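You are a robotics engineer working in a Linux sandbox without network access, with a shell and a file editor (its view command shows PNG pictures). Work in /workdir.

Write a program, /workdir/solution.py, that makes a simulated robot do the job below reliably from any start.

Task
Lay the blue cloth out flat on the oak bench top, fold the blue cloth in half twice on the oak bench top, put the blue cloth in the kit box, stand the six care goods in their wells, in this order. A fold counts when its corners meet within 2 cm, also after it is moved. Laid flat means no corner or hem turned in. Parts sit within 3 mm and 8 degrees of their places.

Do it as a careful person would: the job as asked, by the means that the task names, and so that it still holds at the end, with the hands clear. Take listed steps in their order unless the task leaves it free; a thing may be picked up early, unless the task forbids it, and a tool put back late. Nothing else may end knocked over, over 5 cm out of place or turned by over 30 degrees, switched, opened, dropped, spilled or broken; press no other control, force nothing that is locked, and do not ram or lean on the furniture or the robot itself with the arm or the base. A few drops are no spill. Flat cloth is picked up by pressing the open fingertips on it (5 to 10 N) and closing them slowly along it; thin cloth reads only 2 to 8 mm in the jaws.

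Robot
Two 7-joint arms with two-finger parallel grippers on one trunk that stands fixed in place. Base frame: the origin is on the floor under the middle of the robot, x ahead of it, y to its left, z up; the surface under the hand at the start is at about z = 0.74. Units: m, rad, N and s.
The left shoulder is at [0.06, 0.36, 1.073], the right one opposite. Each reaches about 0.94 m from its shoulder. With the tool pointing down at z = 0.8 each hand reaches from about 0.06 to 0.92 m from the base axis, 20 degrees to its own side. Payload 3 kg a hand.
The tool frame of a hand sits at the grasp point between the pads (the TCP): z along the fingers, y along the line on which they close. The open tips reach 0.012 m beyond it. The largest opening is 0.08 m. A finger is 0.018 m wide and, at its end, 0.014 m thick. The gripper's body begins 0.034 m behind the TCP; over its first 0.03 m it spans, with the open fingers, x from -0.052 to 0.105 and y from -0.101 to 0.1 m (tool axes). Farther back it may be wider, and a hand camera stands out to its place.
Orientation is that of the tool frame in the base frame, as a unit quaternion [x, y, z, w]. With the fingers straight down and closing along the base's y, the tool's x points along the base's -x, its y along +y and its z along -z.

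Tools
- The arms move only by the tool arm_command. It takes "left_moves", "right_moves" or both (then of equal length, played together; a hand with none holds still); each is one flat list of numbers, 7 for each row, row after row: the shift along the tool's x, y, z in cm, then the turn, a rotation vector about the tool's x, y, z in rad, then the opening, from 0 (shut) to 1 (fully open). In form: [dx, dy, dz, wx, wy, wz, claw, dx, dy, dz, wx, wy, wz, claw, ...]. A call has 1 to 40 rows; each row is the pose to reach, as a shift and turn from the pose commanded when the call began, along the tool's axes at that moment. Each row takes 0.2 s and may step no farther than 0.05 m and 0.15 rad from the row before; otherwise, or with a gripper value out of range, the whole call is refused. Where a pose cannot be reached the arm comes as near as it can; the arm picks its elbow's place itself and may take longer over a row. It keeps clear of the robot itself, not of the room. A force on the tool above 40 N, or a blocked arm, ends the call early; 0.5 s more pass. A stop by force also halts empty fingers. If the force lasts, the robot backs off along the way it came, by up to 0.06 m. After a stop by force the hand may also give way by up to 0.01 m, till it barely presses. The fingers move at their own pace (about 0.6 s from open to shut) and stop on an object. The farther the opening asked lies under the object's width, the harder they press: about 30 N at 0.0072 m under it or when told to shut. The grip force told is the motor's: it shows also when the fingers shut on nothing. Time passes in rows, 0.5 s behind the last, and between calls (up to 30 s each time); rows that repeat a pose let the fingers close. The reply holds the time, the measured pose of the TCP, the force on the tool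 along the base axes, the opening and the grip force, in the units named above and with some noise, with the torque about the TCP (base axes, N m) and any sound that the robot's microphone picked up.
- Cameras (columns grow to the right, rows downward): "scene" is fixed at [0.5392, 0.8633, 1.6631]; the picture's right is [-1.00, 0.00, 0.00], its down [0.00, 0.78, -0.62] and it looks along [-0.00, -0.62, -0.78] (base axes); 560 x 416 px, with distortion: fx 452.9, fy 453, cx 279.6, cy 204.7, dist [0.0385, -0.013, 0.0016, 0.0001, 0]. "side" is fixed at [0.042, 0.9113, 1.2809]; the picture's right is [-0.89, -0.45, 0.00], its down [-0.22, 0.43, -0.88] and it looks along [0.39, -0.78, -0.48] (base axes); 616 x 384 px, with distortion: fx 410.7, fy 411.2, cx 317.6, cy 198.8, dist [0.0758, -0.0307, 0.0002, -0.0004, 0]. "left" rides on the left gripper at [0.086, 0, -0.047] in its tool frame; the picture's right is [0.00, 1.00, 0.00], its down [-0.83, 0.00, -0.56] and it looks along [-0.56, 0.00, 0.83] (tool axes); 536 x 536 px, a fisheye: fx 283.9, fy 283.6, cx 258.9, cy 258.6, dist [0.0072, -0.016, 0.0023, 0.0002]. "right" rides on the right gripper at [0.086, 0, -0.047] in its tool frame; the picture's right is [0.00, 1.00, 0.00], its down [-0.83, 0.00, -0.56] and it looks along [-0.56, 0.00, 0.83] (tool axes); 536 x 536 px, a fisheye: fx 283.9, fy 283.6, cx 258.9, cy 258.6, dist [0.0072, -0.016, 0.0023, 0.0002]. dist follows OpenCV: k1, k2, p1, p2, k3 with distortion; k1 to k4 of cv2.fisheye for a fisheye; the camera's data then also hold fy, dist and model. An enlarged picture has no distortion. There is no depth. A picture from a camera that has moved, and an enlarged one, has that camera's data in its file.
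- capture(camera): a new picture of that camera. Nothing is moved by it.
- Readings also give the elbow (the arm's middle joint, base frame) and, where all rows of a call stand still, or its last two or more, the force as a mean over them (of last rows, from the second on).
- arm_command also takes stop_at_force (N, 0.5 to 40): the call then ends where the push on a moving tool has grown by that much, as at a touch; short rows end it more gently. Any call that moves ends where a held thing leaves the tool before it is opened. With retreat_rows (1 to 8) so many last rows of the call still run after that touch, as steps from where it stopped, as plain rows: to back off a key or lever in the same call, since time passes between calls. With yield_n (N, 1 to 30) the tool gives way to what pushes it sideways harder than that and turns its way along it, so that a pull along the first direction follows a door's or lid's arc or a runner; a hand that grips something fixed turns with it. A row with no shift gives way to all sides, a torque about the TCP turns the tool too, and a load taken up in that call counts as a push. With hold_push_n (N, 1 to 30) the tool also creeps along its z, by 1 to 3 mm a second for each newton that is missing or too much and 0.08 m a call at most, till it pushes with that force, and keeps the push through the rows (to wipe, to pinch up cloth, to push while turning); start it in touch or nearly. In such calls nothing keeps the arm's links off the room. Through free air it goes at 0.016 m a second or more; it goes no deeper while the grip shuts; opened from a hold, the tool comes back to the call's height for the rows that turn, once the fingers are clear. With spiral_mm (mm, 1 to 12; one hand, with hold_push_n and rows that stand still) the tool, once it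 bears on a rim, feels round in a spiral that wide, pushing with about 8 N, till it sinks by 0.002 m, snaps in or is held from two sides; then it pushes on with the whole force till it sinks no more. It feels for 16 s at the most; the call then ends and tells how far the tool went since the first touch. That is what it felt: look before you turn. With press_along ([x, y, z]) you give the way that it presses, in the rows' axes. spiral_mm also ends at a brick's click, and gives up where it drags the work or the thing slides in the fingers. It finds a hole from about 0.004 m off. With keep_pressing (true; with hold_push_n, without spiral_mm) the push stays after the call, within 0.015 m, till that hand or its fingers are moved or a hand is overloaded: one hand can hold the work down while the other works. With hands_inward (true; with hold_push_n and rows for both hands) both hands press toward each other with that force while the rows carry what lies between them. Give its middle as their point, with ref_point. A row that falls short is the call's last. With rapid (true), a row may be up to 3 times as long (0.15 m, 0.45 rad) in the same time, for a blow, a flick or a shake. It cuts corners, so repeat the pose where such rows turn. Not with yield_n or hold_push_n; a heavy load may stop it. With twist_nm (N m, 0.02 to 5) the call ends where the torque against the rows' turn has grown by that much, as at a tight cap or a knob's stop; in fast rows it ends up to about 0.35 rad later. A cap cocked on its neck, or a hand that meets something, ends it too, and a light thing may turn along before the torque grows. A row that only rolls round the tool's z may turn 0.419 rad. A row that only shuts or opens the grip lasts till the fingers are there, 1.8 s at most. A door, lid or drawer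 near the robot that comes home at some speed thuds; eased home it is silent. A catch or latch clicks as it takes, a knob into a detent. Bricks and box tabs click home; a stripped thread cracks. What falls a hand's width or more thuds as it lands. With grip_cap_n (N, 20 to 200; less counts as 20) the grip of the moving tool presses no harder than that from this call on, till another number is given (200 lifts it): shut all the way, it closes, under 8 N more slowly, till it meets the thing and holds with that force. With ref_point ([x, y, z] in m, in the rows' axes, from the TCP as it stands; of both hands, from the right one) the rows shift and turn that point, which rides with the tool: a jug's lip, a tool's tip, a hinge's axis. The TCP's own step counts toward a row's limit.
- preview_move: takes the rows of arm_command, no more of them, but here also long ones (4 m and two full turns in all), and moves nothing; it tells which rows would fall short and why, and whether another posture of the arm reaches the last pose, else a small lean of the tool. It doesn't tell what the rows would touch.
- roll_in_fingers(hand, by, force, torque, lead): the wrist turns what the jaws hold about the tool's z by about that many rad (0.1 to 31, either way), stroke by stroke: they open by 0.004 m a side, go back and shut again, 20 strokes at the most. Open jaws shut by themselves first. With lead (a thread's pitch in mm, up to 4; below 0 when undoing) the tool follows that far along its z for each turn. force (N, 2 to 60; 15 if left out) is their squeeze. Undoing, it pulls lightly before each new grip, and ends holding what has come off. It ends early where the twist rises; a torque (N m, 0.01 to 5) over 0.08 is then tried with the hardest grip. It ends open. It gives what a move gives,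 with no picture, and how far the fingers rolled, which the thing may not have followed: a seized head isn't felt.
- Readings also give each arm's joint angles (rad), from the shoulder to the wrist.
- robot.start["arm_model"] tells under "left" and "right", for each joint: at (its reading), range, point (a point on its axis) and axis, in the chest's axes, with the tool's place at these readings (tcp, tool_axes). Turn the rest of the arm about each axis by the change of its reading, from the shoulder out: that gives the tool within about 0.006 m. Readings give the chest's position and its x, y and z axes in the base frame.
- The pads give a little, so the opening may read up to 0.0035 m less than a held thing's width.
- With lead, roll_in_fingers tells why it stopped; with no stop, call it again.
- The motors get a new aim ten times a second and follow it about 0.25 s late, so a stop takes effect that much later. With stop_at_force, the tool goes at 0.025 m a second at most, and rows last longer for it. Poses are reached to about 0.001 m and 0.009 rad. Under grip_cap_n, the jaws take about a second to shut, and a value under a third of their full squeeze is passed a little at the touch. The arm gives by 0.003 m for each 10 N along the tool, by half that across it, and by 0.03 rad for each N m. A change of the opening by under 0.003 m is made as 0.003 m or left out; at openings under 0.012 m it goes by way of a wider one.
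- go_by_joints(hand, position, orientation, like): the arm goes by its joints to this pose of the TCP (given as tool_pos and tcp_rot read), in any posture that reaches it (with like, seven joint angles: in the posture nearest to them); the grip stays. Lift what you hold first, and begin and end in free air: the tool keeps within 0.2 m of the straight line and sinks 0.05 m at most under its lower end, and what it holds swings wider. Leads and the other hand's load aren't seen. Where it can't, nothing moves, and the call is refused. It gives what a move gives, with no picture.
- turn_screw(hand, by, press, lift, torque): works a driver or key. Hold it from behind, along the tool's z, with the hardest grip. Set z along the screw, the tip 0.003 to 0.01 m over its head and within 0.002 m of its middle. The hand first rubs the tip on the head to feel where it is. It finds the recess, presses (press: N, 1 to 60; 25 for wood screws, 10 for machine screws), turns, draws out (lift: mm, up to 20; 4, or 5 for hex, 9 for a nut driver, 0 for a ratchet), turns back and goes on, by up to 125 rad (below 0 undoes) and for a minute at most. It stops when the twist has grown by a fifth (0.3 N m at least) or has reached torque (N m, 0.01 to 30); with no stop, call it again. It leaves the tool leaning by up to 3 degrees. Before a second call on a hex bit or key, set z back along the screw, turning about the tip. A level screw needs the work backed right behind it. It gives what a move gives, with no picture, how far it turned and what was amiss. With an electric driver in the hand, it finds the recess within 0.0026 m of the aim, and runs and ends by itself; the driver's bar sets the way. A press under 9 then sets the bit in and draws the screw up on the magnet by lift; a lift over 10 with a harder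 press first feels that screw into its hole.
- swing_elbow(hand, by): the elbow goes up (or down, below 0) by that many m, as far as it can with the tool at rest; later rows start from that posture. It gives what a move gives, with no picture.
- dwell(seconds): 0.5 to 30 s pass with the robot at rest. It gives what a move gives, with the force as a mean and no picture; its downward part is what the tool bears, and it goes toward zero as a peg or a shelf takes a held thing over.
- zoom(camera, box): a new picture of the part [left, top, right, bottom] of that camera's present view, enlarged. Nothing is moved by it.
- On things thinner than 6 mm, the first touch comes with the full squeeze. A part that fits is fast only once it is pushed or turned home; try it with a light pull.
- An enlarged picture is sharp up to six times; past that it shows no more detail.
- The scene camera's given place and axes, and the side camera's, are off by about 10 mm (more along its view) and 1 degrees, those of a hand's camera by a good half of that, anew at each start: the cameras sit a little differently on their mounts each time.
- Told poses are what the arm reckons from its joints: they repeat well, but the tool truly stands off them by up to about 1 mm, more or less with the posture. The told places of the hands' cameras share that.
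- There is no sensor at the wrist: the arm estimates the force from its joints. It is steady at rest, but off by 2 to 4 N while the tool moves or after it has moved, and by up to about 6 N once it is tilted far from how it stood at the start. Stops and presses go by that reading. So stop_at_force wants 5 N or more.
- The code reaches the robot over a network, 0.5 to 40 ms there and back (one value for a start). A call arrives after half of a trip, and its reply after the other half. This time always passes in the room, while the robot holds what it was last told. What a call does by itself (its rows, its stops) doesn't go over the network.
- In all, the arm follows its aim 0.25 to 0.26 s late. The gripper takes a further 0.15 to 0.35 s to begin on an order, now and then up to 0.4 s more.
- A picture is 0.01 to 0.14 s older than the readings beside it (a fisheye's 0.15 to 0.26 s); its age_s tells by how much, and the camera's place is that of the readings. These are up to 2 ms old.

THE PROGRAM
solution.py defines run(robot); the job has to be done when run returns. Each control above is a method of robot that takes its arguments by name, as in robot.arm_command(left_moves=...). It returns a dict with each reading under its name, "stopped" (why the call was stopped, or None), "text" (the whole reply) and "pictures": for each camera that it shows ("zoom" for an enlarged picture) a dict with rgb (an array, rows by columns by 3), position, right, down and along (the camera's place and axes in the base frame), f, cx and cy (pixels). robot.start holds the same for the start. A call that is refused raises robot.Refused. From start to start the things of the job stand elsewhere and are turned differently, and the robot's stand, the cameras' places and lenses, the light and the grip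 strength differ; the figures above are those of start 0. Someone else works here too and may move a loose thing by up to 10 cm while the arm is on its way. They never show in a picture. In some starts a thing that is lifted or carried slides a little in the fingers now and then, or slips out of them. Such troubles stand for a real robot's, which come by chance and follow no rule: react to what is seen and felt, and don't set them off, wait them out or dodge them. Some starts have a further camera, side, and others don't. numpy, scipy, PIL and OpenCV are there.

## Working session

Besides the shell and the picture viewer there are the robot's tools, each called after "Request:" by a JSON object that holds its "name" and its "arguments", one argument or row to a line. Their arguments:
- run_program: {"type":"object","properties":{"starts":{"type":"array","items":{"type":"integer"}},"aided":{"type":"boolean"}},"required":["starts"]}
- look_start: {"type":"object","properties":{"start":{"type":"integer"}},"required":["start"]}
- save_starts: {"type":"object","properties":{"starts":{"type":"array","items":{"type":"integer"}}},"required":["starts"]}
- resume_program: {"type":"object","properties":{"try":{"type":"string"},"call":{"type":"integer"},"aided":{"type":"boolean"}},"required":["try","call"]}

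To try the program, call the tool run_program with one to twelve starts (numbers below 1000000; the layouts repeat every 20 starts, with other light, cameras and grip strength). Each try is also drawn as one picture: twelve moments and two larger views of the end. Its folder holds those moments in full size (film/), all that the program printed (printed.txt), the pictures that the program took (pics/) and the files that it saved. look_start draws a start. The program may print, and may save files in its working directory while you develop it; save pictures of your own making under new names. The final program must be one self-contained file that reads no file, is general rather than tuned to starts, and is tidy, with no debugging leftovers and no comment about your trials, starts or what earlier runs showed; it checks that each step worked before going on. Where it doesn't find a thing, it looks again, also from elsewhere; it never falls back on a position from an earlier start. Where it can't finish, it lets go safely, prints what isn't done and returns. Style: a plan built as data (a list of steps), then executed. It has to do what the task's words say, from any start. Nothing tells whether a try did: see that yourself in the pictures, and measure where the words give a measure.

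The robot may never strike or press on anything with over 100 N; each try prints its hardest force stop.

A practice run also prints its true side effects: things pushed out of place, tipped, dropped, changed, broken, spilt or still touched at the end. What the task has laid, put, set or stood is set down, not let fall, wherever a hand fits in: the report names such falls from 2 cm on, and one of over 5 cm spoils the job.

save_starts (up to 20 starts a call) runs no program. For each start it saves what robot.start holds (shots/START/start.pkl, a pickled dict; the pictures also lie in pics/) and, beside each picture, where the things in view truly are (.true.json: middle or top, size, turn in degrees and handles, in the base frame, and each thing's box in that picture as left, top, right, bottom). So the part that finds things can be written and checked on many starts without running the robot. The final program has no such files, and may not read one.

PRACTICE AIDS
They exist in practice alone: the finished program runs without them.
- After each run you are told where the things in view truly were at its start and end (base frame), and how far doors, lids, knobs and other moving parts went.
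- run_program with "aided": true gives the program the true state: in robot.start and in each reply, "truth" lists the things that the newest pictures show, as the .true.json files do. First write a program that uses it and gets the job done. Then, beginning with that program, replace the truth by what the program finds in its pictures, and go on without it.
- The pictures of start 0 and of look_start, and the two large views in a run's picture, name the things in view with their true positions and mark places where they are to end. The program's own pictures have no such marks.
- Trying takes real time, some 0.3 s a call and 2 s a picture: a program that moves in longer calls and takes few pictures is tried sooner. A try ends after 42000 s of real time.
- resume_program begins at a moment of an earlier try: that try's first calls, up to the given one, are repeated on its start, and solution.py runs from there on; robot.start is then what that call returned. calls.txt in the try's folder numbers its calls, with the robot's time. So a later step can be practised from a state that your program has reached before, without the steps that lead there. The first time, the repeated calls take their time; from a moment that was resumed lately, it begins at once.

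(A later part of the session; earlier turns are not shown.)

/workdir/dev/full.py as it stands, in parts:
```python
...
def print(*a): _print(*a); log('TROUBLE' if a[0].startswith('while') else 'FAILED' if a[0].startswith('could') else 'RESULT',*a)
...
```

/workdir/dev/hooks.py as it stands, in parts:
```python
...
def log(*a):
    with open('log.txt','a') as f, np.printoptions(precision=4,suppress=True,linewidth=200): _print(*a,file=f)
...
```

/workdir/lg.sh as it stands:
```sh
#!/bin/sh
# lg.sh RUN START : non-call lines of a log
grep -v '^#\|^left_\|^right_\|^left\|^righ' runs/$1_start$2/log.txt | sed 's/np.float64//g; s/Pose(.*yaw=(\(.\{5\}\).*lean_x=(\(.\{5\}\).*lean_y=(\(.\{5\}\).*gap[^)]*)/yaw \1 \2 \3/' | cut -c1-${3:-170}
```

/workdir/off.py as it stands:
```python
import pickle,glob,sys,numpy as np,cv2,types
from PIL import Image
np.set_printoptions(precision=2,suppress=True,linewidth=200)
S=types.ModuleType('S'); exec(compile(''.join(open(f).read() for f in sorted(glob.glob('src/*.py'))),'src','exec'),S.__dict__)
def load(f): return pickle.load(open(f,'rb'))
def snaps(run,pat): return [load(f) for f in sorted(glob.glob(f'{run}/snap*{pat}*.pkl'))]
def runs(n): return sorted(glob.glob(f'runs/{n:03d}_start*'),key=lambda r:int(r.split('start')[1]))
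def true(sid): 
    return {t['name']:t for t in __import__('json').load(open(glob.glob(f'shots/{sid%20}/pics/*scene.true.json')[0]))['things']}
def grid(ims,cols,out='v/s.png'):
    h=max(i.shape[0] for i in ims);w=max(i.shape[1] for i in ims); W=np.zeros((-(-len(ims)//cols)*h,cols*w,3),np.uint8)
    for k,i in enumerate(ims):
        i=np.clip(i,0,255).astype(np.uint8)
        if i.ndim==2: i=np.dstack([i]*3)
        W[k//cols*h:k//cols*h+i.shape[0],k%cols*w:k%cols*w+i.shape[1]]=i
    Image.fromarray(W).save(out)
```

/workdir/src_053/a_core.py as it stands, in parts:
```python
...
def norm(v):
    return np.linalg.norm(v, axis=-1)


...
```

```bash
cd /workdir; ./lg.sh 053 77 200 | grep -v '^SHAPE' | head -120
```

```text
VARIANT topple=2
STEP look over the bench call 0
edges [ 0.2908  0.9876 -0.5382  0.66  ] bay [ 0.554  -0.1199] work [0.55   0.1686]
DOWN [array([0.5548, 0.4381, 0.758 , 0.    ])]
hold {'left': 0.003}
found pink polish jar stands fit 0.97 err [-0.8 -1.2  0. ] tilt 0 0 yaw 82.0 0
pick pink polish jar [0.4282 0.0968 0.775  0.9778 0.     0.    ] (0.038, 0.035, 0, None)
found pink polish jar stands fit 0.98 err [-0.7 -0.4  0. ] tilt 0 0 yaw 82.0 0
LYING {'name': 'pink polish jar', 'centre': [0.498, -0.076, 0.763], 'size': [0.038, 0.038, 0.042], 'yaw': 35.0, 'tilt': 90, 'foot_top_z': [0.738, 0.788]}
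found green silk reel stands fit 0.94 err [ 0.2 -1.1  0. ] tilt 0 0 yaw -28.0 0
pick green silk reel [ 0.3862 -0.4411  0.775  -0.9584  0.     -0.    ] (0.025, 0.035, 0, None)
found green silk reel stands fit 0.94 err [-0.3 -1.8  0. ] tilt 0 0 yaw -28.0 0
LYING {'name': 'green silk reel', 'centre': [0.449, -0.381, 0.753], 'size': [0.025, 0.025, 0.046], 'yaw': 15.0, 'tilt': 90, 'foot_top_z': [0.735, 0.77]}
found purple pearl vial lies fit 0.89 err [ 1.5 -0.3  0.1] tilt 90 90 yaw 109.0 -160
pick purple pearl vial [ 0.4115 -0.3833  0.7553  0.344   0.1883  0.0674] (0.016, 0.015300000000000001, 0.2, 3.141592653589793)
found purple pearl vial lies fit 0.87 err [3.  0.4 0.1] tilt 90 90 yaw 109.0 -160
LYING {'name': 'purple pearl vial', 'centre': [0.49, -0.296, 0.772], 'size': [0.016, 0.016, 0.05], 'yaw': 110.0, 'tilt': 90, 'foot_top_z': [0.762, 0.782]}
found yellow wax stick stands fit 0.55 err [-0.9 -1.2  0. ] tilt 0 0 yaw 64.0 0
pick yellow wax stick [ 0.5171 -0.3822  0.775  -0.1631  0.     -0.    ] (0.02, 0.035, 0, None)
found yellow wax stick stands fit 0.85 err [-0.5 -0.8  0. ] tilt 0 0 yaw 64.0 0
LYING {'name': 'yellow wax stick', 'centre': [0.518, -0.338, 0.75], 'size': [0.02, 0.02, 0.056], 'yaw': 82.0, 'tilt': 90, 'foot_top_z': [0.739, 0.761]}
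found red dusting brush lies fit 0.88 err [-2.5  0.6  3.5] tilt 89 90 yaw -141.0 -51
pick red dusting brush [ 0.5025 -0.3924  0.7567 -0.8963 -0.3435  0.4296] (0.014, 0.0167, -0.55, 0.0)
found red dusting brush lies fit 0.95 err [-0.7 -1.1  3.5] tilt 89 90 yaw -141.0 -51
LYING {'name': 'red dusting brush', 'centre': [0.584, -0.361, 0.747], 'size': [0.014, 0.014, 0.057], 'yaw': 42.0, 'tilt': 89, 'foot_top_z': [0.737, 0.757]}
found teal wash bottle stands fit 0.82 err [-0.6 -1.7  0. ] tilt 0 0 yaw -36.0 0
pick teal wash bottle [ 0.3814 -0.1857  0.78    0.5823  0.      0.    ] (0.031, 0.04000000000000001, 0, None)
found teal wash bottle stands fit 0.93 err [ 0.3 -1.2  0. ] tilt 0 0 yaw -36.0 0
LYING {'name': 'teal wash bottle', 'centre': [0.553, -0.24, 0.779], 'size': [0.031, 0.031, 0.07], 'yaw': -65.0, 'tilt': 90, 'foot_top_z': [0.758, 0.801]}
STEP stand the pink polish jar in its well call 146
found pink polish jar stands fit 0.76 err [ 0.3 -0.7  3. ] tilt 90 0 yaw 35.0 0
pick pink polish jar [ 0.4983 -0.0767  0.7814  0.6592 -0.1581 -0.1225] (0.038, 0.0364, -0.2, None)
found pink polish jar stands fit 0.72 err [-6.8 -6.   3. ] tilt 90 0 yaw 35.0 0
follow 0.0007533118776306285
slide -2 fit 0.68
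FAILED could not stand the pink polish jar in its well: the pink polish jar did not go into its well
release [ 0.7108 -0.2782  0.7769]
STEP stand the pink polish jar in its well call 188
found pink polish jar stands fit 0.76 err [-0.4 -2.1  2. ] tilt 90 0 yaw 11.0 0
pick pink polish jar [ 0.7156 -0.2791  0.775   0.2082  0.      0.    ] (0.038, 0.035, 0, None)
found pink polish jar stands fit 0.69 err [-8.9 -3.5  2. ] tilt 90 0 yaw 11.0 0
follow 0.01002046676738344
slide -1 fit 0.66
follow 0.0011063357413114675
slide -2 fit 0.67
follow 0.0006604845105139375
slide -1 fit 0.67
FAILED could not stand the pink polish jar in its well: the pink polish jar did not go into its well
release [ 0.4011 -0.2386  0.774 ]
STEP stand the pink polish jar in its well call 226
found pink polish jar stands fit 0.76 err [ 0.3 -1.9  2. ] tilt 90 0 yaw 24.0 0
pick pink polish jar [ 0.4083 -0.2379  0.775   0.4227  0.      0.    ] (0.038, 0.035, 0, None)
found pink polish jar stands fit 0.7 err [-7.2 -4.3  2. ] tilt 90 0 yaw 24.0 0
follow 0.005599683066044908
slide -3 fit 0.66
FAILED could not stand the pink polish jar in its well: the pink polish jar did not go into its well
release [ 0.4013 -0.2385  0.7748]
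STEP stand the pink polish jar in its well call 260
found pink polish jar stands fit 0.76 err [-0.2 -2.7  2. ] tilt 90 0 yaw 25.0 0
pick pink polish jar [ 0.4068 -0.2387  0.775   0.4219  0.      0.    ] (0.038, 0.035, 0, None)
found pink polish jar stands fit 0.7 err [-8.1 -5.1  2. ] tilt 90 0 yaw 25.0 0
follow 0.006431431901837211
slide -2 fit 0.66
FAILED could not stand the pink polish jar in its well: the pink polish jar did not go into its well
release [ 0.4112 -0.247   0.7742]
STEP stand the pink polish jar in its well call 294
found pink polish jar stands fit 0.75 err [ 0.2 -2.3  2. ] tilt 90 0 yaw 23.0 0
pick pink polish jar [ 0.4172 -0.2473  0.775   0.3911  0.      0.    ] (0.038, 0.035, 0, None)
found pink polish jar stands fit 0.7 err [-7.8 -4.6  2. ] tilt 90 0 yaw 23.0 0
follow 0.010792834769552121
slide -2 fit 0.66
follow 0.00037662702112859674
slide -4 fit 0.66
follow 0.0007682626011037306
slide -3 fit 0.67
FAILED could not stand the pink polish jar in its well: the pink polish jar did not go into its well
release [ 0.4109 -0.2478  0.7745]
STEP stand the green silk reel in its well call 332
found green silk reel lies fit 0.91 err [-0.7  0.2  2.7] tilt 90 90 yaw 15.0 -74
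pick green silk reel [ 0.4563 -0.3778  0.7545  0.2806  0.      0.    ] (0.046, 0.0145, 0, 4.71238898038469)
found green silk reel lies fit 0.95 err [-0.3  0.7  2.7] tilt 90 90 yaw 15.0 -74
release [0.6413 0.13   0.7554]
found green silk reel lies fit 0.95 err [ 1.4  0.2 -1.5] tilt 90 90 yaw -59.0 -149
pick green silk reel [0.6325 0.1227 0.7615 3.6798 0.7786 0.4648] (0.025, 0.0215, (-0.9068219195933488), 0.0)
found green silk reel lies fit 0.96 err [-1.2 -1.7 -1.5] tilt 90 90 yaw -59.0 -149
release [0.6425 0.1296 0.776 ]
found green silk reel stands fit 0.9 err [ 0.  -0.8  0. ] tilt 0 0 yaw 120.0 0
pick green silk reel [0.65   0.1342 0.775  0.7826 0.     0.    ] (0.025, 0.035, 0, None)
found green silk reel stands fit 0.96 err [-1.4 -1.7  0. ] tilt 0 0 yaw 120.0 0
follow 0.00567985166309553
slide 1 fit 0.9
release [ 0.585  -0.2747  0.7788]
STEP stand the purple pearl vial in its well call 405
found purple pearl vial lies fit 0.87 err [ 1.3 -0.5  0.3] tilt 90 90 yaw 109.0 -161
pick purple pearl vial [ 0.5213 -0.2795  0.778   0.3335  0.      0.    ] (0.016, 0.0145, 0, 3.141592653589793)
found purple pearl vial lies fit 0.88 err [ 2.3 -0.1  0.3] tilt 90 90 yaw 109.0 -161
release [0.6413 0.1298 0.7555]
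found purple pearl vial lies fit 0.88 err [ 1.4 -0.9  1.4] tilt 90 90 yaw 102.0 -168
pick purple pearl vial [0.6232 0.1243 0.757  3.3486 0.8135 0.1708] (0.016, 0.017, (-0.8312188786040475), 0.0)
found purple pearl vial lies fit 0.88 err [ 0.7 -2.3  1.4] tilt 90 90 yaw 102.0 -168
release [0.6416 0.1298 0.7843]
found purple pearl vial stands fit 0.84 err [-0.4 -1.7  0. ] tilt 0 0 yaw -42.0 0
pick purple pearl vial [0.6476 0.1323 0.775  0.7828 0.     0.    ] (0.016, 0.035, 0, None)
found purple pearl vial stands fit 0.88 err [-1.  -1.7  0. ] tilt 0 0 yaw -42.0 0
follow 0.0017501300413229782
slide 1 fit 0.86
release [ 0.5204 -0.2741  0.7791]
STEP stand the yellow wax stick in its well call 476
found yellow wax stick lies fit 0.88 err [ 1.9 -2.   2.3] tilt 90 90 yaw 82.0 172
pick yellow wax stick [ 0.5199 -0.34    0.7545 -0.1328  0.     -0.    ] (0.02, 0.0145, 0, 3.141592653589793)
found yellow wax stick lies fit 0.9 err [ 0.7 -1.9  2.3] tilt 90 90 yaw 82.0 172
release [0.6411 0.1297 0.7615]
found yellow wax stick lies fit 0.93 err [ 2.  -0.4 -1.2] tilt 90 90 yaw 101.0 -169
pick yellow wax stick [0.6291 0.1264 0.759  3.3284 0.8496 0.1606] (0.02, 0.019, (-0.8646109746358456), 0.0)
found yellow wax stick lies fit 0.93 err [-0.7  0.  -1.2] tilt 90 90 yaw 101.0 -169
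release [0.6418 0.1302 0.7794]
found yellow wax stick stands fit 0.93 err [-1.  -0.7  0. ] tilt 0 0 yaw -59.0 0
pick yellow wax stick [0.648  0.1343 0.775  0.7844 0.     0.    ] (0.02, 0.035, 0, None)
found yellow wax stick stands fit 0.94 err [-1.3 -1.   0. ] tilt 0 0 yaw -59.0 0
follow 0.0016716473995019795
```

```bash
cd /workdir; ./lg.sh 053 65 160 | grep -v '^SHAPE' | tail -n +121 | grep -v '^pick' | head -70; echo ======; ./lg.sh 053 77 160 | grep -v '^SHAPE' | tail -n +121 | grep -v '^pick' | head -50
```

```text
release [ 0.4835 -0.2994  0.7783]
STEP stand the yellow wax stick in its well call 525
found yellow wax stick lies fit 0.91 err [-1.1  2.1  4.5] tilt 90 90 yaw -38.0 -128
found yellow wax stick lies fit 0.9 err [-0.7  1.4  4.5] tilt 90 90 yaw -38.0 -128
release [ 0.7745 -0.0997  0.7624]
found yellow wax stick lies fit 0.93 err [ 1.9  1.3 -2.7] tilt 90 90 yaw -99.0 171
found yellow wax stick lies fit 0.86 err [-0.8  0.9 -2.7] tilt 90 90 yaw -99.0 171
release [ 0.7747 -0.0993  0.7806]
found yellow wax stick stands fit 0.91 err [-0.9  1.   0. ] tilt 0 0 yaw 29.0 0
found yellow wax stick stands fit 0.91 err [-0.8  0.9  0. ] tilt 0 0 yaw 29.0 0
follow 0.006269329274195783
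slide 2 fit 0.9
release [ 0.546  -0.2493  0.779 ]
STEP stand the red dusting brush in its well call 596
found red dusting brush lies fit 0.87 err [ 11.4 -12.2   1.2] tilt 89 90 yaw 46.0 -44
found red dusting brush lies fit 0.76 err [14.7 -9.8  1.2] tilt 89 90 yaw 46.0 -44
FAILED could not stand the red dusting brush in its well: the fingers do not fit round the red dusting brush
STEP stand the red dusting brush in its well call 610
found red dusting brush lies fit 0.87 err [-0.3 -1.   3.5] tilt 89 90 yaw 46.0 136
found red dusting brush lies fit 0.85 err [ 0.3 -0.1  3.5] tilt 89 90 yaw 46.0 136
release [ 0.7743 -0.0993  0.7605]
found red dusting brush lies fit 0.91 err [ 2.5  1.1 -3.7] tilt 89 90 yaw 81.0 171
found red dusting brush lies fit 0.77 err [-0.1 -0.1 -3.7] tilt 89 90 yaw 81.0 171
release [ 0.7735 -0.0991  0.7849]
found red dusting brush stands fit 0.88 err [-1.3  0.6  0.5] tilt 0 0 yaw -91.0 0
found red dusting brush stands fit 0.88 err [-2.4 -0.3  0.5] tilt 0 0 yaw -91.0 0
follow 0.0034770429426552677
slide 2 fit 0.87
release [ 0.6031 -0.2994  0.7799]
STEP stand the teal wash bottle in its well call 683
found teal wash bottle lies fit 0.92 err [-0.1 -0.7  4.5] tilt 90 90 yaw 70.0 160
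found teal wash bottle lies fit 0.89 err [-0.2  0.8  4.5] tilt 90 90 yaw 70.0 160
release [ 0.7743 -0.0991  0.7562]
found teal wash bottle lies fit 0.93 err [-2.  -0.6  6.7] tilt 90 90 yaw 81.0 171
found teal wash bottle lies fit 0.92 err [-2.   0.3  6.7] tilt 90 90 yaw 81.0 171
release [ 0.7742 -0.0993  0.7786]
found teal wash bottle stands fit 0.93 err [-0.6  1.2  0. ] tilt 0 0 yaw -24.0 0
found teal wash bottle stands fit 0.91 err [0.6 1.5 0. ] tilt 0 0 yaw -24.0 0
follow 0.001927416071341458
slide 3 fit 0.89
release [ 0.6016 -0.2488  0.7839]
STEP have every good in its well call 753
FAILED could not have every good in its well: not every good stands in its well
STEP stand the pink polish jar in its well call 758
found pink polish jar stands fit 0.79 err [0.3 2.5 2. ] tilt 90 0 yaw -89.0 0
found pink polish jar stands fit 0.74 err [-1.3 -2.9  2. ] tilt 90 0 yaw -89.0 0
FAILED could not stand the pink polish jar in its well: the pink polish jar is not in the fingers
STEP stand the pink polish jar in its well call 772
TEXT heard: thud
found pink polish jar stands fit 0.96 err [-1.2  1.   0. ] tilt 0 0 yaw -120.0 0
found pink polish jar stands fit 0.95 err [1.3 0.8 0. ] tilt 0 0 yaw -120.0 0
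follow 0.0007830674222330866
slide 1 fit 0.95
release [ 0.4787 -0.2506  0.7789]
STEP stand the green silk reel in its well call 795
STEP stand the purple pearl vial in its well call 795
STEP stand the yellow wax stick in its well call 795
STEP stand the red dusting brush in its well call 795
STEP stand the teal wash bottle in its well call 795
STEP have every good in its well call 795
UNDONE []
END pink polish jar [0.478, -0.252, 0.765] 0 [-0. -1.]
END green silk reel [0.542, -0.305, 0.767] 0 [-3. -2.]
END purple pearl vial [0.478, -0.303, 0.769] 0 [-2.  1.]
END yellow wax stick [0.542, -0.253, 0.772] 0 [-2. -3.]
END red dusting brush [0.6, -0.305, 0.772] 0 [-4. -3.]
END teal wash bottle [0.6, -0.254, 0.779] 0 [-3. -6.]
======
slide 1 fit 0.85
FAILED could not stand the yellow wax stick in its well: there is no room round the well of the yellow wax stick
release [ 0.7415 -0.2583  0.7742]
STEP stand the yellow wax stick in its well call 554
found yellow wax stick stands fit 0.87 err [-1.2 -2.6  0. ] tilt 0 0 yaw -90.0 0
found yellow wax stick stands fit 0.96 err [-0.7 -1.1  0. ] tilt 0 0 yaw -90.0 0
follow 0.00034042405170480437
slide 1 fit 0.88
FAILED could not stand the yellow wax stick in its well: there is no room round the well of the yellow wax stick
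release [ 0.7406 -0.2579  0.775 ]
STEP stand the yellow wax stick in its well call 579
found yellow wax stick stands fit 0.88 err [-0.5 -1.   0. ] tilt 0 0 yaw -88.0 0
found yellow wax stick stands fit 0.96 err [-0.5 -0.5  0. ] tilt 0 0 yaw -88.0 0
follow 0.00022717242278045644
slide 1 fit 0.87
FAILED could not stand the yellow wax stick in its well: there is no room round the well of the yellow wax stick
release [ 0.7412 -0.2578  0.7746]
STEP stand the yellow wax stick in its well call 604
found yellow wax stick stands fit 0.89 err [-1.1 -1.7  0. ] tilt 0 0 yaw -86.0 0
found yellow wax stick stands fit 0.97 err [-2.3 -1.   0. ] tilt 0 0 yaw -86.0 0
follow 0.00017602845514271033
slide 1 fit 0.87
FAILED could not stand the yellow wax stick in its well: there is no room round the well of the yellow wax stick
release [ 0.7409 -0.258   0.7752]
STEP stand the yellow wax stick in its well call 629
found yellow wax stick stands fit 0.88 err [-0.3 -0.9  0. ] tilt 0 0 yaw -86.0 0
found yellow wax stick stands fit 0.97 err [-0.7 -0.6  0. ] tilt 0 0 yaw -86.0 0
follow 0.0003340289820970287
slide 0 fit 0.89
FAILED could not stand the yellow wax stick in its well: there is no room round the well of the yellow wax stick
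release [ 0.7417 -0.2584  0.7755]
STEP stand the red dusting brush in its well call 654
found red dusting brush lies fit 0.85 err [-2.   1.   2.7] tilt 89 90 yaw 42.0 -48
found red dusting brush lies fit 0.83 err [-0.4  0.4  2.7] tilt 89 90 yaw 42.0 -48
release [0.6414 0.1296 0.7559]
found red dusting brush lies fit 0.9 err [ 0.8 -0.7  2.1] tilt 89 90 yaw -78.0 -169
found red dusting brush lies fit 0.76 err [-0.3 -1.4  2.1] tilt 89 90 yaw -78.0 -169
release [0.6416 0.1297 0.7859]
found red dusting brush stands fit 0.85 err [-0.2 -0.2  0.5] tilt 0 0 yaw 176.0 0
found red dusting brush stands fit 0.89 err [-0.9 -0.8  0.5] tilt 0 0 yaw 176.0 0
follow 0.002535023299951614
slide 1 fit 0.81
release [ 0.6424 -0.2786  0.7785]
STEP stand the teal wash bottle in its well call 727
found teal wash bottle lies fit 0.94 err [1.4 0.1 3.8] tilt 90 90 yaw -61.0 -150
found teal wash bottle lies fit 0.94 err [-0.4 -1.2  3.8] tilt 90 90 yaw -61.0 -150
release [0.6416 0.1301 0.7617]
found teal wash bottle lies fit 0.94 err [-0.1 -1.1  4.3] tilt 90 90 yaw -78.0 -168
found teal wash bottle lies fit 0.94 err [-0.1 -1.   4.3] tilt 90 90 yaw -78.0 -168
release [0.641  0.13   0.7763]
```

```bash
cd /workdir; ./lg.sh 060 68 170 | grep -v '^SHAPE' | head -60
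```

```text
VARIANT k=11,limit=55
STEP look over the bench call 0
edges [ 0.186   0.8931 -0.5429  0.6634] bay [ 0.4533 -0.1199] work [0.55   0.1686]
STEP get the pink polish jar out of the cloth's way call 25
STEP get the green silk reel out of the cloth's way call 25
STEP get the purple pearl vial out of the cloth's way call 25
STEP get the yellow wax stick out of the cloth's way call 25
found yellow wax stick stands fit 0.89 err [-0.3 -1.3  0. ] tilt 0 0 yaw -146.0 0
pick yellow wax stick [ 0.3057 -0.0063  0.775   1.8491 -0.      0.    ] (0.02, 0.035, 0, None)
found yellow wax stick stands fit 0.96 err [-0.3 -1.3  0. ] tilt 0 0 yaw -146.0 0
release [ 0.506  -0.3923  0.7745]
STEP get the red dusting brush out of the cloth's way call 47
STEP get the teal wash bottle out of the cloth's way call 47
found teal wash bottle stands fit 0.87 err [-0.2 -1.   0. ] tilt 0 0 yaw 47.0 0
pick teal wash bottle [0.2688 0.068  0.78   1.2024 0.     0.    ] (0.031, 0.04000000000000001, 0, None)
found teal wash bottle stands fit 0.91 err [-0.3 -1.4  0. ] tilt 0 0 yaw 47.0 0
FAILED could not get the teal wash bottle out of the cloth's way: stopped on the way: stopped in row 21 (right hand): the held thing left the tool; the commanded pose is 
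STEP get the teal wash bottle out of the cloth's way call 64
STEP lay the cloth out flat call 66
TOW False [array([ 0.4705,  0.4365,  0.758 , -1.2823])]
hold {'left': 0.0025}
LAY False 0 [array([ 0.4787,  0.1983,  0.758 , -0.8626]), array([0.6024, 0.0915, 0.758 , 3.0879])]
hold {'left': 0.0054, 'right': 0.005}
LAY False 0 [array([ 0.4204,  0.3232,  0.758 , -0.791 ]), array([0.5927, 0.1778, 0.758 , 2.3601])]
hold {'left': 0.0, 'right': 0.0}
TROUBLE while spreading the cloth: the cloth is not in the fingers
LAY False 1 [array([ 0.428 ,  0.3064,  0.758 , -1.2652]), array([0.5738, 0.1824, 0.758 , 0.1801])]
hold {'left': 0.0, 'right': 0.0}
TROUBLE while spreading the cloth: the cloth is not in the fingers
LAY False 2 [array([ 0.5939,  0.1934,  0.758 , -2.0608]), array([0.4247, 0.0376, 0.758 , 0.7755])]
hold {'left': 0.0022, 'right': 0.0042}
LAY False 0 [array([ 0.6617,  0.2866,  0.758 , -0.7707]), array([0.6916, 0.0607, 0.758 , 2.3821])]
hold {'left': 0.002, 'right': 0.0023}
SMOOTH [8, 4, 8, 1] [array([ 0.6515,  0.276 ,  0.758 , -2.41  ]), array([0.453 , 0.0978, 0.758 , 0.7316])]
BRUSH 13 0 [array([ 0.6812,  0.2913,  0.758 , -2.4443]), array([0.5356, 0.1693, 0.758 , 0.6973])]
BRUSH 12 1 [array([ 0.6817,  0.292 ,  0.758 , -2.4442]), array([0.5361, 0.17  , 0.758 , 0.6974])]
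SMOOTH [7, -2, 9, 0] [array([ 0.4748,  0.2962,  0.758 , -0.8683]), array([0.6507, 0.0883, 0.758 , 2.2733])]
SMOOTH [4, 2, 8, 1] [array([ 0.6593,  0.2852,  0.758 , -2.4138]), array([0.4521, 0.1005, 0.758 , 0.7278])]
SMOOTH [6, 0, 9, 1] [array([ 0.4659,  0.2985,  0.758 , -0.8572]), array([0.6547, 0.0804, 0.758 , 2.2844])]
LAY False 0 [array([ 0.4578,  0.3206,  0.758 , -1.6675]), array([0.4403, 0.0785, 0.758 , 1.6159])]
hold {'left': 0.0021, 'right': 0.0021}
SMOOTH [4, 4, 1, 8] [array([ 0.4568,  0.27  ,  0.758 , -0.7912]), array([0.6583, 0.0661, 0.758 , 2.3503])]
SMOOTH [5, 3, 0, 7] [array([ 0.6447,  0.2716,  0.758 , -2.314 ]), array([0.4535, 0.0636, 0.758 , 0.8275])]
STEP fold the cloth in half call 210
DOWN [array([ 0.5544,  0.2868,  0.758 , -1.5581]), array([0.5575, 0.0466, 0.758 , 1.5835])]
hold {'left': 0.002, 'right': 0.0021}
hold {'left': 0.002, 'right': 0.0021}
STEP fold the cloth in half again call 221
G start idx 2 1 3 0 len [139, 142, 140, 144] lat [73, 69, 68, 65] z [9, 1, 1, 1] top 0.753
G variant {'rows': 7, 'force': 10} [ 0.5197  0.1717  0.758  -0.0041  0.     -0.      0.08  ]
DOWN [array([ 0.5197,  0.1717,  0.758 , -0.0041])]
G a in [0, 0, 0, 0] lat [0, 0, 0, 0] z [9, 1, 1, 1] top 0.753 gap 0.0798 tq [-0.08, -0.07, 0.1] F [0.  0.6 1. ]
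G b in [26, 25, 26, 27] lat [-2, -2, 0, 0] z [11, 1, 1, 1] top 0.778 gap 0.0273 tq [0.18, -0.16, 0.11] F [-1.  -1.5  8. ]
G undone in [0, 0, 2, 3] lat [-1, 0, 1, 1] z [10, 1, 1, 1] top 0.753 gap 0.08 tq [0.08, -0.13, 0.02] F [-0.7 -0.7  0.8]
G variant {'rows': 7, 'off': 0.035} [ 0.5547  0.1715  0.758  -0.0041  0.     -0.      0.08  ]
G b in [25, 26, 28, 28] lat [2, 3, 1, 2] z [10, 1, 1, 1] top 0.782 gap 0.0284 tq [0.03, -0.29, 0.07] F [-1.1 -1.4 20. ]
G undone in [0, 1, 2, 3] lat [-3, -2, -1, 0] z [11, 1, 1, 1] top 0.751 gap 0.08 tq [0.02, -0.17, 0.13] F [ 0.6 -1.4  5. ]
G variant {'rows': 7, 'off': -0.03} [ 0.4897  0.1718  0.758  -0.0041  0.     -0.      0.08  ]
G b in [21, 22, 22, 22] lat [-6, -5, -7, -5] z [11, 1, 2, 2] top 0.772 gap 0.0273 tq [0.21, -0.25, -0.05] F [ 0.2 -1.6 14.3]
G up in [22, 22, 22, 22] lat [-6, -5, -6, -5] z [11, 1, 2, 2] top 0.771 gap 0.0278 tq [0.06, -0.14, 0.0] F [-1.7 -0.8  0.9]
```

```bash
cd /workdir; for d in runs/060_start*; do python3 - $d <<'PY'
import sys,re
L=open(sys.argv[1]+'/log.txt').read().split('\n'); v=None; h=None
for l in L:
    if l.startswith('G variant'): v=l[10:l.index('}')+1]
    elif l.startswith('G c '): h=re.search(r'gap (\S+)',l).group(1); c=l[4:l.index(' lat')]; top=re.search(r'top (\S+)',l).group(1); print(sys.argv[1][-2:],v,'hold',h,c,'top',top)
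    elif l.startswith('G laid'): print('      ',l[2:l.index(' y ')],l[l.index('GAP'):],end=' ')
    elif l.startswith('SHAPE f2') and 'frame' in l: print(l[l.index('frame'):l.index('|')])
PY
done; python3 - <<'PY'
import glob,re,numpy as np
R=[]
for f in glob.glob('/workdir/runs/060_start*/log.txt')+glob.glob('/workdir/runs/053_start*/log.txt'):
    for l in open(f):
        if "'hold_push_n': 6" in l or "'hold_push_n': 5" in l:
            for m in re.finditer(r'[LR]=(\[.*?\]) F=(\[.*?\]) o=(\S+)',l):
                p=eval(m.group(1));F=eval(m.group(2))
                if float(m.group(3))<0.001: R.append((np.hypot(p[4],p[5]),p[2],F[2]))
R=np.array(R)
for a,b in((0,.07),(.07,.22),(.22,.37),(.37,.6)):
    s=R[(R[:,0]>=a)&(R[:,0]<b)]; print(a,b,len(s),np.round(np.median(s,0),4) if len(s) else '')
PY
```

```text
60 {'rows': 7, 'off': 0.035} hold 0.0038 in [31, 28, 42, 43] top 0.777
       laid len [-4, 0, -9, -14] lat [21, 0, 28, 35] GAP 39 frame [150 157] miss 14 
61 {'rows': 7, 'off': -0.035} hold 0.0027 in [24, 24, 25, 24] top 0.772
66 {'rows': 7, 'off': -0.035} hold 0.0033 in [21, 21, 20, 21] top 0.775
66 {'rows': 7, 'off': -0.03} hold 0.0033 in [25, 24, 22, 22] top 0.775
       laid len [-14, 0, 5, 1] lat [5, 0, -3, -2] GAP 20 frame [145 151] miss 6 
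68 {'rows': 7, 'off': -0.03} hold 0.0034 in [22, 23, 22, 22] top 0.773
       laid len [-2, 0, -3, 1] lat [-1, 0, -7, -1] GAP 8 frame [145 147] miss 5 
77 {'rows': 7, 'off': 0.035} hold 0.0032 in [31, 32, 29, 32] top 0.771
       laid len [3, 0, -8, 1] lat [-4, 0, -21, 1] GAP 25 frame [147 149] miss 6 
0 0.07 255 [4.500e-03 7.536e-01 5.300e+00]
0.07 0.22 0 
0.22 0.37 1 [0.3036 0.7557 2.8   ]
0.37 0.6 0 
```

```bash
cd /workdir; cat t39.py | head -40; python3 t39.py 2>&1 | tail -50
```

```text
from off import *
import re
# fold 1 -> fold 2 in a common frame
for run in sorted(glob.glob('runs/0[3-9]*_start*')):
    try: L=open(run+'/log.txt').read().split('\n')
    except: continue
    last=None; f1=None; hold=''
    for l in L:
        m=re.search(r'\(\[\[(.*?)\]\], ',l)
        if l.startswith('#') and m: last=np.array(eval('[['+m.group(1)+']]'))
        if l.startswith('hold'): hold=l
        if l.startswith('SHAPE f1'): f1=last; fr=re.search(r'frame \[.*?\] miss \d+',l).group(0)
        if l.startswith('SHAPE f2') and f1 is not None:
            way=np.array([0,-1.]); o=np.argsort(-f1[:,:2]@way); (Lb,Ub),(Lt,Ut)=[sorted(e,key=lambda i:f1[i,2]) for e in(o[:2],o[2:])]
            I=lambda v:np.int32(np.round(v*1000)).tolist()
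            # (longer, outward)
            g=lambda c,i,j,s:I(np.array([s*(c[i,1]-c[j,1]),c[i,0]-c[j,0]]))
            print(run[5:],fr,'idx',Ub,Lb,Lt,Ut,'f1 b',g(f1,Ub,Lb,-1),'t',g(f1,Ut,Lt,1),'| f2 Ub',g(last,Ub,Lb,1),'Lt',g(last,Lt,Lb,1),'Ut-Lt',g(last,Ut,Lt,1),'z',I(last[[Ub,Lb,Lt,Ut],2]-.74),'gap',int(1000*S.norm(last[:,None,:2]-last[:,:2]).max()),hold[5:],re.search(r'frame \[.*?\] miss \d+',l).group(0)); f1=None
030_start2 frame [144 291] miss 8 idx 2 1 0 3 f1 b [-8, 1] t [2, 4] | f2 Ub [-15, 9] Lt [2, 4] Ut-Lt [2, 1] z [1, 1, 1, 2] gap 19  frame [147 148] miss 5
031_start2 frame [144 292] miss 9 idx 2 1 0 3 f1 b [-8, 1] t [2, 4] | f2 Ub [-25, 21] Lt [0, 14] Ut-Lt [-2, 3] z [2, 1, 1, 2] gap 32  frame [148 149] miss 9
037_start20 frame [144 288] miss 3 idx 3 2 1 0 f1 b [-3, 5] t [3, 4] | f2 Ub [-13, 5] Lt [-4, 0] Ut-Lt [4, 1] z [1, 2, 3, 8] gap 13 {'left': 0.0028} frame [144 145] miss 6
037_start21 frame [162 278] miss 44 idx 1 0 3 2 f1 b [-25, -94] t [45, 39] | f2 Ub [-28, -78] Lt [28, -14] Ut-Lt [4, 0] z [1, 3, 1, 26] gap 87 {'left': 0.0025} frame [162 177] miss 31
037_start22 frame [143 292] miss 12 idx 1 2 0 3 f1 b [-2, -4] t [-3, -1] | f2 Ub [9, -7] Lt [9, -6] Ut-Lt [0, -4] z [5, 2, 6, 7] gap 13 {'left': 0.0024} frame [148 150] miss 8
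037_start23 frame [169 296] miss 34 idx 3 0 1 2 f1 b [1, 0] t [-10, 72] | f2 Ub [0, 2] Lt [-3, -45] Ut-Lt [1, 34] z [2, 9, 4, 22] gap 47 {'left': 0.0024} frame [153 157] miss 33
037_start24 frame [145 289] miss 5 idx 0 1 3 2 f1 b [0, 6] t [3, -4] | f2 Ub [-9, 10] Lt [23, 11] Ut-Lt [3, -2] z [1, 1, 1, 2] gap 35 {'left': 0.0024} frame [150 159] miss 11
037_start25 frame [144 286] miss 11 idx 2 1 0 3 f1 b [-2, 2] t [2, 3] | f2 Ub [-19, 16] Lt [-4, 5] Ut-Lt [2, 1] z [4, 1, 3, 3] gap 24 {'left': 0.0027} frame [146 152] miss 10
037_start27 frame [145 292] miss 6 idx 2 1 0 3 f1 b [6, 6] t [-5, 4] | f2 Ub [-17, 20] Lt [5, 0] Ut-Lt [-3, -4] z [4, 9, 12, 14] gap 30 {'left': 0.0026} frame [149 158] miss 16
037_start33 frame [156 304] miss 20 idx 2 1 0 3 f1 b [15, -2] t [-18, 36] | f2 Ub [-19, 30] Lt [5, -4] Ut-Lt [-13, 25] z [1, 3, 5, 4] gap 41 {'left': 0.0021} frame [158 158] miss 17
037_start36 frame [144 291] miss 13 idx 2 1 0 3 f1 b [0, 1] t [2, 0] | f2 Ub [-15, 18] Lt [-3, 6] Ut-Lt [3, 0] z [3, 3, 2, 8] gap 23 {'left': 0.0028} frame [149 152] miss 19
037_start37 frame [145 288] miss 12 idx 2 1 0 3 f1 b [-2, 3] t [4, 0] | f2 Ub [-37, 41] Lt [-26, 29] Ut-Lt [3, 2] z [1, 5, 4, 9] gap 55 {'left': 0.0024} frame [156 164] miss 23
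039_start49 frame [146 289] miss 5 idx 2 3 0 1 f1 b [3, -5] t [-3, -5] | f2 Ub [-8, -9] Lt [-8, -7] Ut-Lt [2, 1] z [1, 1, 6, 18] gap 12 {'left': 0.003, 'right': 0.003} frame [144 146] miss 5
039_start50 frame [144 291] miss 7 idx 1 2 3 0 f1 b [-6, -5] t [-1, -5] | f2 Ub [-13, 30] Lt [12, 13] Ut-Lt [-2, -1] z [0, 2, 5, 12] gap 32 {'left': 0.0024, 'right': 0.0031} frame [145 158] miss 13
039_start53 frame [147 290] miss 6 idx 3 2 1 0 f1 b [-3, 2] t [0, 6] | f2 Ub [-16, 7] Lt [2, 3] Ut-Lt [-4, 8] z [1, 1, 1, 2] gap 18 {'left': 0.0018} frame [150 151] miss 10
039_start53 frame [145 290] miss 3 idx 1 0 3 2 f1 b [1, 3] t [0, 5] | f2 Ub [-13, 3] Lt [8, 7] Ut-Lt [1, 1] z [1, 1, 4, 10] gap 22 {'left': 0.0028} frame [150 151] miss 7
039_start54 frame [145 291] miss 5 idx 2 1 0 3 f1 b [0, 5] t [1, 1] | f2 Ub [-11, 11] Lt [0, 0] Ut-Lt [2, -2] z [1, 1, 2, 8] gap 18 {'left': 0.0031} frame [147 150] miss 9
039_start56 frame [146 291] miss 5 idx 1 2 3 0 f1 b [2, -3] t [-5, -6] | f2 Ub [-15, -1] Lt [7, -7] Ut-Lt [-24, -11] z [1, 1, 1, 1] gap 26 {'left': 0.0025, 'right': 0.0025} frame [155 158] miss 14
039_start56 frame [145 302] miss 22 idx 0 1 3 2 f1 b [3, 30] t [17, -5] | f2 Ub [11, 10] Lt [8, -5] Ut-Lt [16, -11] z [1, 4, 6, 1] gap 29 {'left': 0.0022, 'right': 0.0028} frame [144 159] miss 14
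039_start58 frame [144 290] miss 5 idx 0 1 2 3 f1 b [1, -10] t [-5, -11] | f2 Ub [-20, -3] Lt [4, 16] Ut-Lt [0, -6] z [1, 6, 7, 9] gap 30 {'left': 0.0026, 'right': 0.0034} frame [149 165] miss 12
039_start58 frame [144 290] miss 8 idx 0 1 2 3 f1 b [2, 3] t [-7, -2] | f2 Ub [-7, -1] Lt [54, -7] Ut-Lt [-5, 0] z [1, 6, 4, 6] gap 61 {'left': 0.0027, 'right': 0.0029} frame [149 164] miss 23
040_start36 frame [143 290] miss 13 idx 2 1 0 3 f1 b [0, 1] t [1, -1] | f2 Ub [-1, -3] Lt [22, -8] Ut-Lt [-11, 8] z [2, 4, 3, 7] gap 23 0.0025 frame [141 155] miss 18
041_start54 frame [145 290] miss 5 idx 2 1 0 3 f1 b [0, 5] t [1, 1] | f2 Ub [-12, 10] Lt [1, 5] Ut-Lt [2, -5] z [2, 2, 3, 9] gap 18 0.0031 frame [146 149] miss 7
042_start54 frame [145 290] miss 5 idx 2 1 0 3 f1 b [0, 5] t [1, 1] | f2 Ub [-13, 11] Lt [-2, 2] Ut-Lt [0, -1] z [2, 1, 2, 8] gap 17 0.0031 frame [147 148] miss 9
043_start54 frame [145 290] miss 5 idx 2 1 0 3 f1 b [0, 5] t [1, 1] | f2 Ub [169, -65] Lt [169, -31] Ut-Lt [2, 1] z [3, 1, 1, 5] gap 181 0.0022 frame [169 212] miss 63
044_start54 frame [145 289] miss 5 idx 2 1 0 3 f1 b [0, 5] t [1, 1] | f2 Ub [-1, 6] Lt [68, 13] Ut-Lt [-1, 3] z [18, 5, 1, 5] gap 69 0.0039 frame [131 146] miss 6
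045_start54 frame [145 290] miss 5 idx 2 1 0 3 f1 b [0, 5] t [1, 1] | f2 Ub [14, 3] Lt [7, 2] Ut-Lt [-1, 2] z [10, 17, 1, 3] gap 14 0.0024 frame [146 151] miss 11
046_start54 frame [145 290] miss 5 idx 2 1 0 3 f1 b [0, 5] t [1, 1] | f2 Ub [28, -10] Lt [-3, -2] Ut-Lt [2, 2] z [3, 8, 1, 1] gap 32 0.0029 frame [144 167] miss 28
047_start54 frame [145 290] miss 5 idx 2 1 0 3 f1 b [0, 5] t [1, 1] | f2 Ub [184, -24] Lt [179, -19] Ut-Lt [4, -1] z [10, 1, 1, 3] gap 185 0.0104 frame [162 213] miss 67
048_start54 frame [145 290] miss 5 idx 2 1 0 3 f1 b [0, 5] t [1, 1] | f2 Ub [-12, 11] Lt [-2, 2] Ut-Lt [2, -3] z [2, 2, 2, 8] gap 16 0.0031 frame [147 148] miss 9
053_start61 frame [144 291] miss 5 idx 2 1 0 3 f1 b [-3, 4] t [-2, 3] | f2 Ub [-8, 5] Lt [-1, 2] Ut-Lt [-5, 3] z [7, 5, 5, 10] gap 9 {'left': 0.0027} frame [145 147] miss 6
053_start66 frame [144 288] miss 7 idx 1 0 2 3 f1 b [2, 2] t [5, -4] | f2 Ub [-5, 5] Lt [-22, 10] Ut-Lt [25, -14] z [1, 4, 1, 4] gap 28 {'left': 0.0026} frame [148 151] miss 10
053_start66 frame [142 288] miss 7 idx 2 1 0 3 f1 b [5, 4] t [-5, 5] | f2 Ub [-8, 10] Lt [16, -5] Ut-Lt [-12, 1] z [1, 3, 3, 7] gap 28 {'left': 0.0026} frame [146 155] miss 14
053_start66 frame [143 293] miss 9 idx 2 1 3 0 f1 b [9, -5] t [8, 5] | f2 Ub [19, -6] Lt [25, -16] Ut-Lt [-12, 24] z [1, 4, 2, 6] gap 29 {'left': 0.0023} frame [149 151] miss 10
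053_start69 frame [145 291] miss 5 idx 1 0 3 2 f1 b [-4, 4] t [2, 7] | f2 Ub [-17, 5] Lt [0, 2] Ut-Lt [-2, 8] z [1, 1, 8, 10] gap 17 {'left': 0.0026} frame [149 149] miss 6
053_start70 frame [145 290] miss 6 idx 2 1 0 3 f1 b [-3, 2] t [-2, 4] | f2 Ub [-9, 9] Lt [20, 0] Ut-Lt [0, 1] z [4, 1, 1, 4] gap 30 {'left': 0.0025} frame [149 155] miss 10
053_start72 frame [145 295] miss 6 idx 2 1 0 3 f1 b [-2, 3] t [-1, 3] | f2 Ub [-12, 7] Lt [15, 6] Ut-Lt [-10, -1] z [9, 5, 4, 11] gap 27 {'left': 0.0024} frame [148 157] miss 10
053_start72 frame [146 295] miss 5 idx 2 3 1 0 f1 b [5, 3] t [2, -5] | f2 Ub [-27, 34] Lt [-16, 24] Ut-Lt [14, -15] z [4, 1, 4, 8] gap 43 {'left': 0.0018} frame [159 160] miss 19
060_start60 frame [143 285] miss 6 idx 2 1 3 0 f1 b [13, 17] t [2, -3] | f2 Ub [-4, 21] Lt [-9, 28] Ut-Lt [-5, 7] z [1, 12, 1, 1] gap 37 {'left': 0.0038} frame [150 157] miss 14
060_start66 frame [144 295] miss 6 idx 2 1 0 3 f1 b [-1, 1] t [-2, 7] | f2 Ub [-14, 5] Lt [5, -3] Ut-Lt [-4, 1] z [1, 3, 3, 7] gap 20 {'left': 0.0033} frame [145 151] miss 6
060_start68 frame [146 294] miss 9 idx 2 1 3 0 f1 b [-3, 4] t [4, -3] | f2 Ub [-2, -1] Lt [-3, -7] Ut-Lt [4, 6] z [1, 7, 7, 7] gap 7 {'left': 0.0034} frame [145 147] miss 5
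060_start77 frame [143 291] miss 6 idx 2 3 1 0 f1 b [-4, -5] t [13, 19] | f2 Ub [3, -4] Lt [-8, -21] Ut-Lt [9, 22] z [1, 1, 3, 11] gap 23 {'left': 0.0032} frame [147 149] miss 6
```

```bash
cd /workdir; for f in runs/0[3-6]*_start*/log.txt; do python3 - $f <<'PY'
import sys,re
import numpy as np
L=open(sys.argv[1]).read().split('\n'); on=False; o=[]
def gap(l):
    c=np.array(eval(l[l.index('[['):])); return int(np.linalg.norm(c[:,None]-c,axis=2).max())
last=None
for i,l in enumerate(L):
    if l.startswith('SHAPE') and 'frame' in l and not on: last=l
    if l.startswith('STEP put the cloth'): on=True; o=[]
    elif l.startswith('STEP') and on: on=False
    if on and l.startswith('hold'):
        o=[re.search(r' o=(\S+)',L[k]).group(1) for k in(i-2,i-1) if ' o=' in L[k]]
    if on and l.startswith('SHAPE box'):
        print(sys.argv[1][5:-8],'before',last[last.index('frame'):last.index('|')],gap(last),'hold',o,'after',l[l.index('frame'):l.index('|')],gap(l)); on=False
    if on and l.startswith('FAILED'): print(sys.argv[1][5:-8],l[:120],o)
PY
done
```

```text
037_start20 before frame [144 145] miss 6  13 hold ['0.0031', '0.003'] after frame [146 147] miss 10  11
037_start21 FAILED the cloth is not in the fingers ['0.0005', '0.0005']
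037_start22 before frame [148 150] miss 8  13 hold ['0.0028', '0.0028'] after frame [149 151] miss 6  14
037_start23 before frame [153 157] miss 33  47 hold ['0.0018', '0.0018'] after frame [152 163] miss 23  45
037_start24 before frame [150 159] miss 11  35 hold ['0.0021', '0.0019'] after frame [153 166] miss 20  32
037_start25 before frame [146 152] miss 10  24 hold ['0.0034', '0.0031'] after frame [147 159] miss 14  25
037_start27 before frame [149 158] miss 16  30 hold ['0.0027', '0.0019'] after frame [151 161] miss 17  23
037_start32 FAILED the right hand cannot reach the pack []
037_start33 before frame [158 158] miss 17  41 hold ['0.0027', '0.0021'] after frame [163 166] miss 22  44
037_start36 before frame [149 152] miss 19  23 hold ['0.0025', '0.0023'] after frame [147 159] miss 16  21
037_start37 before frame [156 164] miss 23  55 hold ['0.0019', '0.0019'] after frame [158 173] miss 27  51
039_start48 FAILED skipped []
039_start49 before frame [144 146] miss 5  13 hold ['0.0062', '0.0022'] after frame [149 150] miss 7  11
039_start50 FAILED skipped []
039_start53 before frame [150 151] miss 10  18 hold ['0.0018', '0.0018'] after frame [153 161] miss 16  22
039_start53 FAILED the cloth is not in the fingers ['0.0', '0.0']
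039_start53 FAILED skipped []
039_start54 before frame [147 150] miss 9  18 hold ['0.0032', '0.0031'] after frame [150 150] miss 6  13
039_start56 before frame [144 159] miss 14  29 hold ['0.0036', '0.0036'] after frame [145 163] miss 12  29
039_start57 FAILED skipped []
039_start58 before frame [149 164] miss 23  61 hold ['0.003', '0.0029'] after frame [161 162] miss 24  45
```

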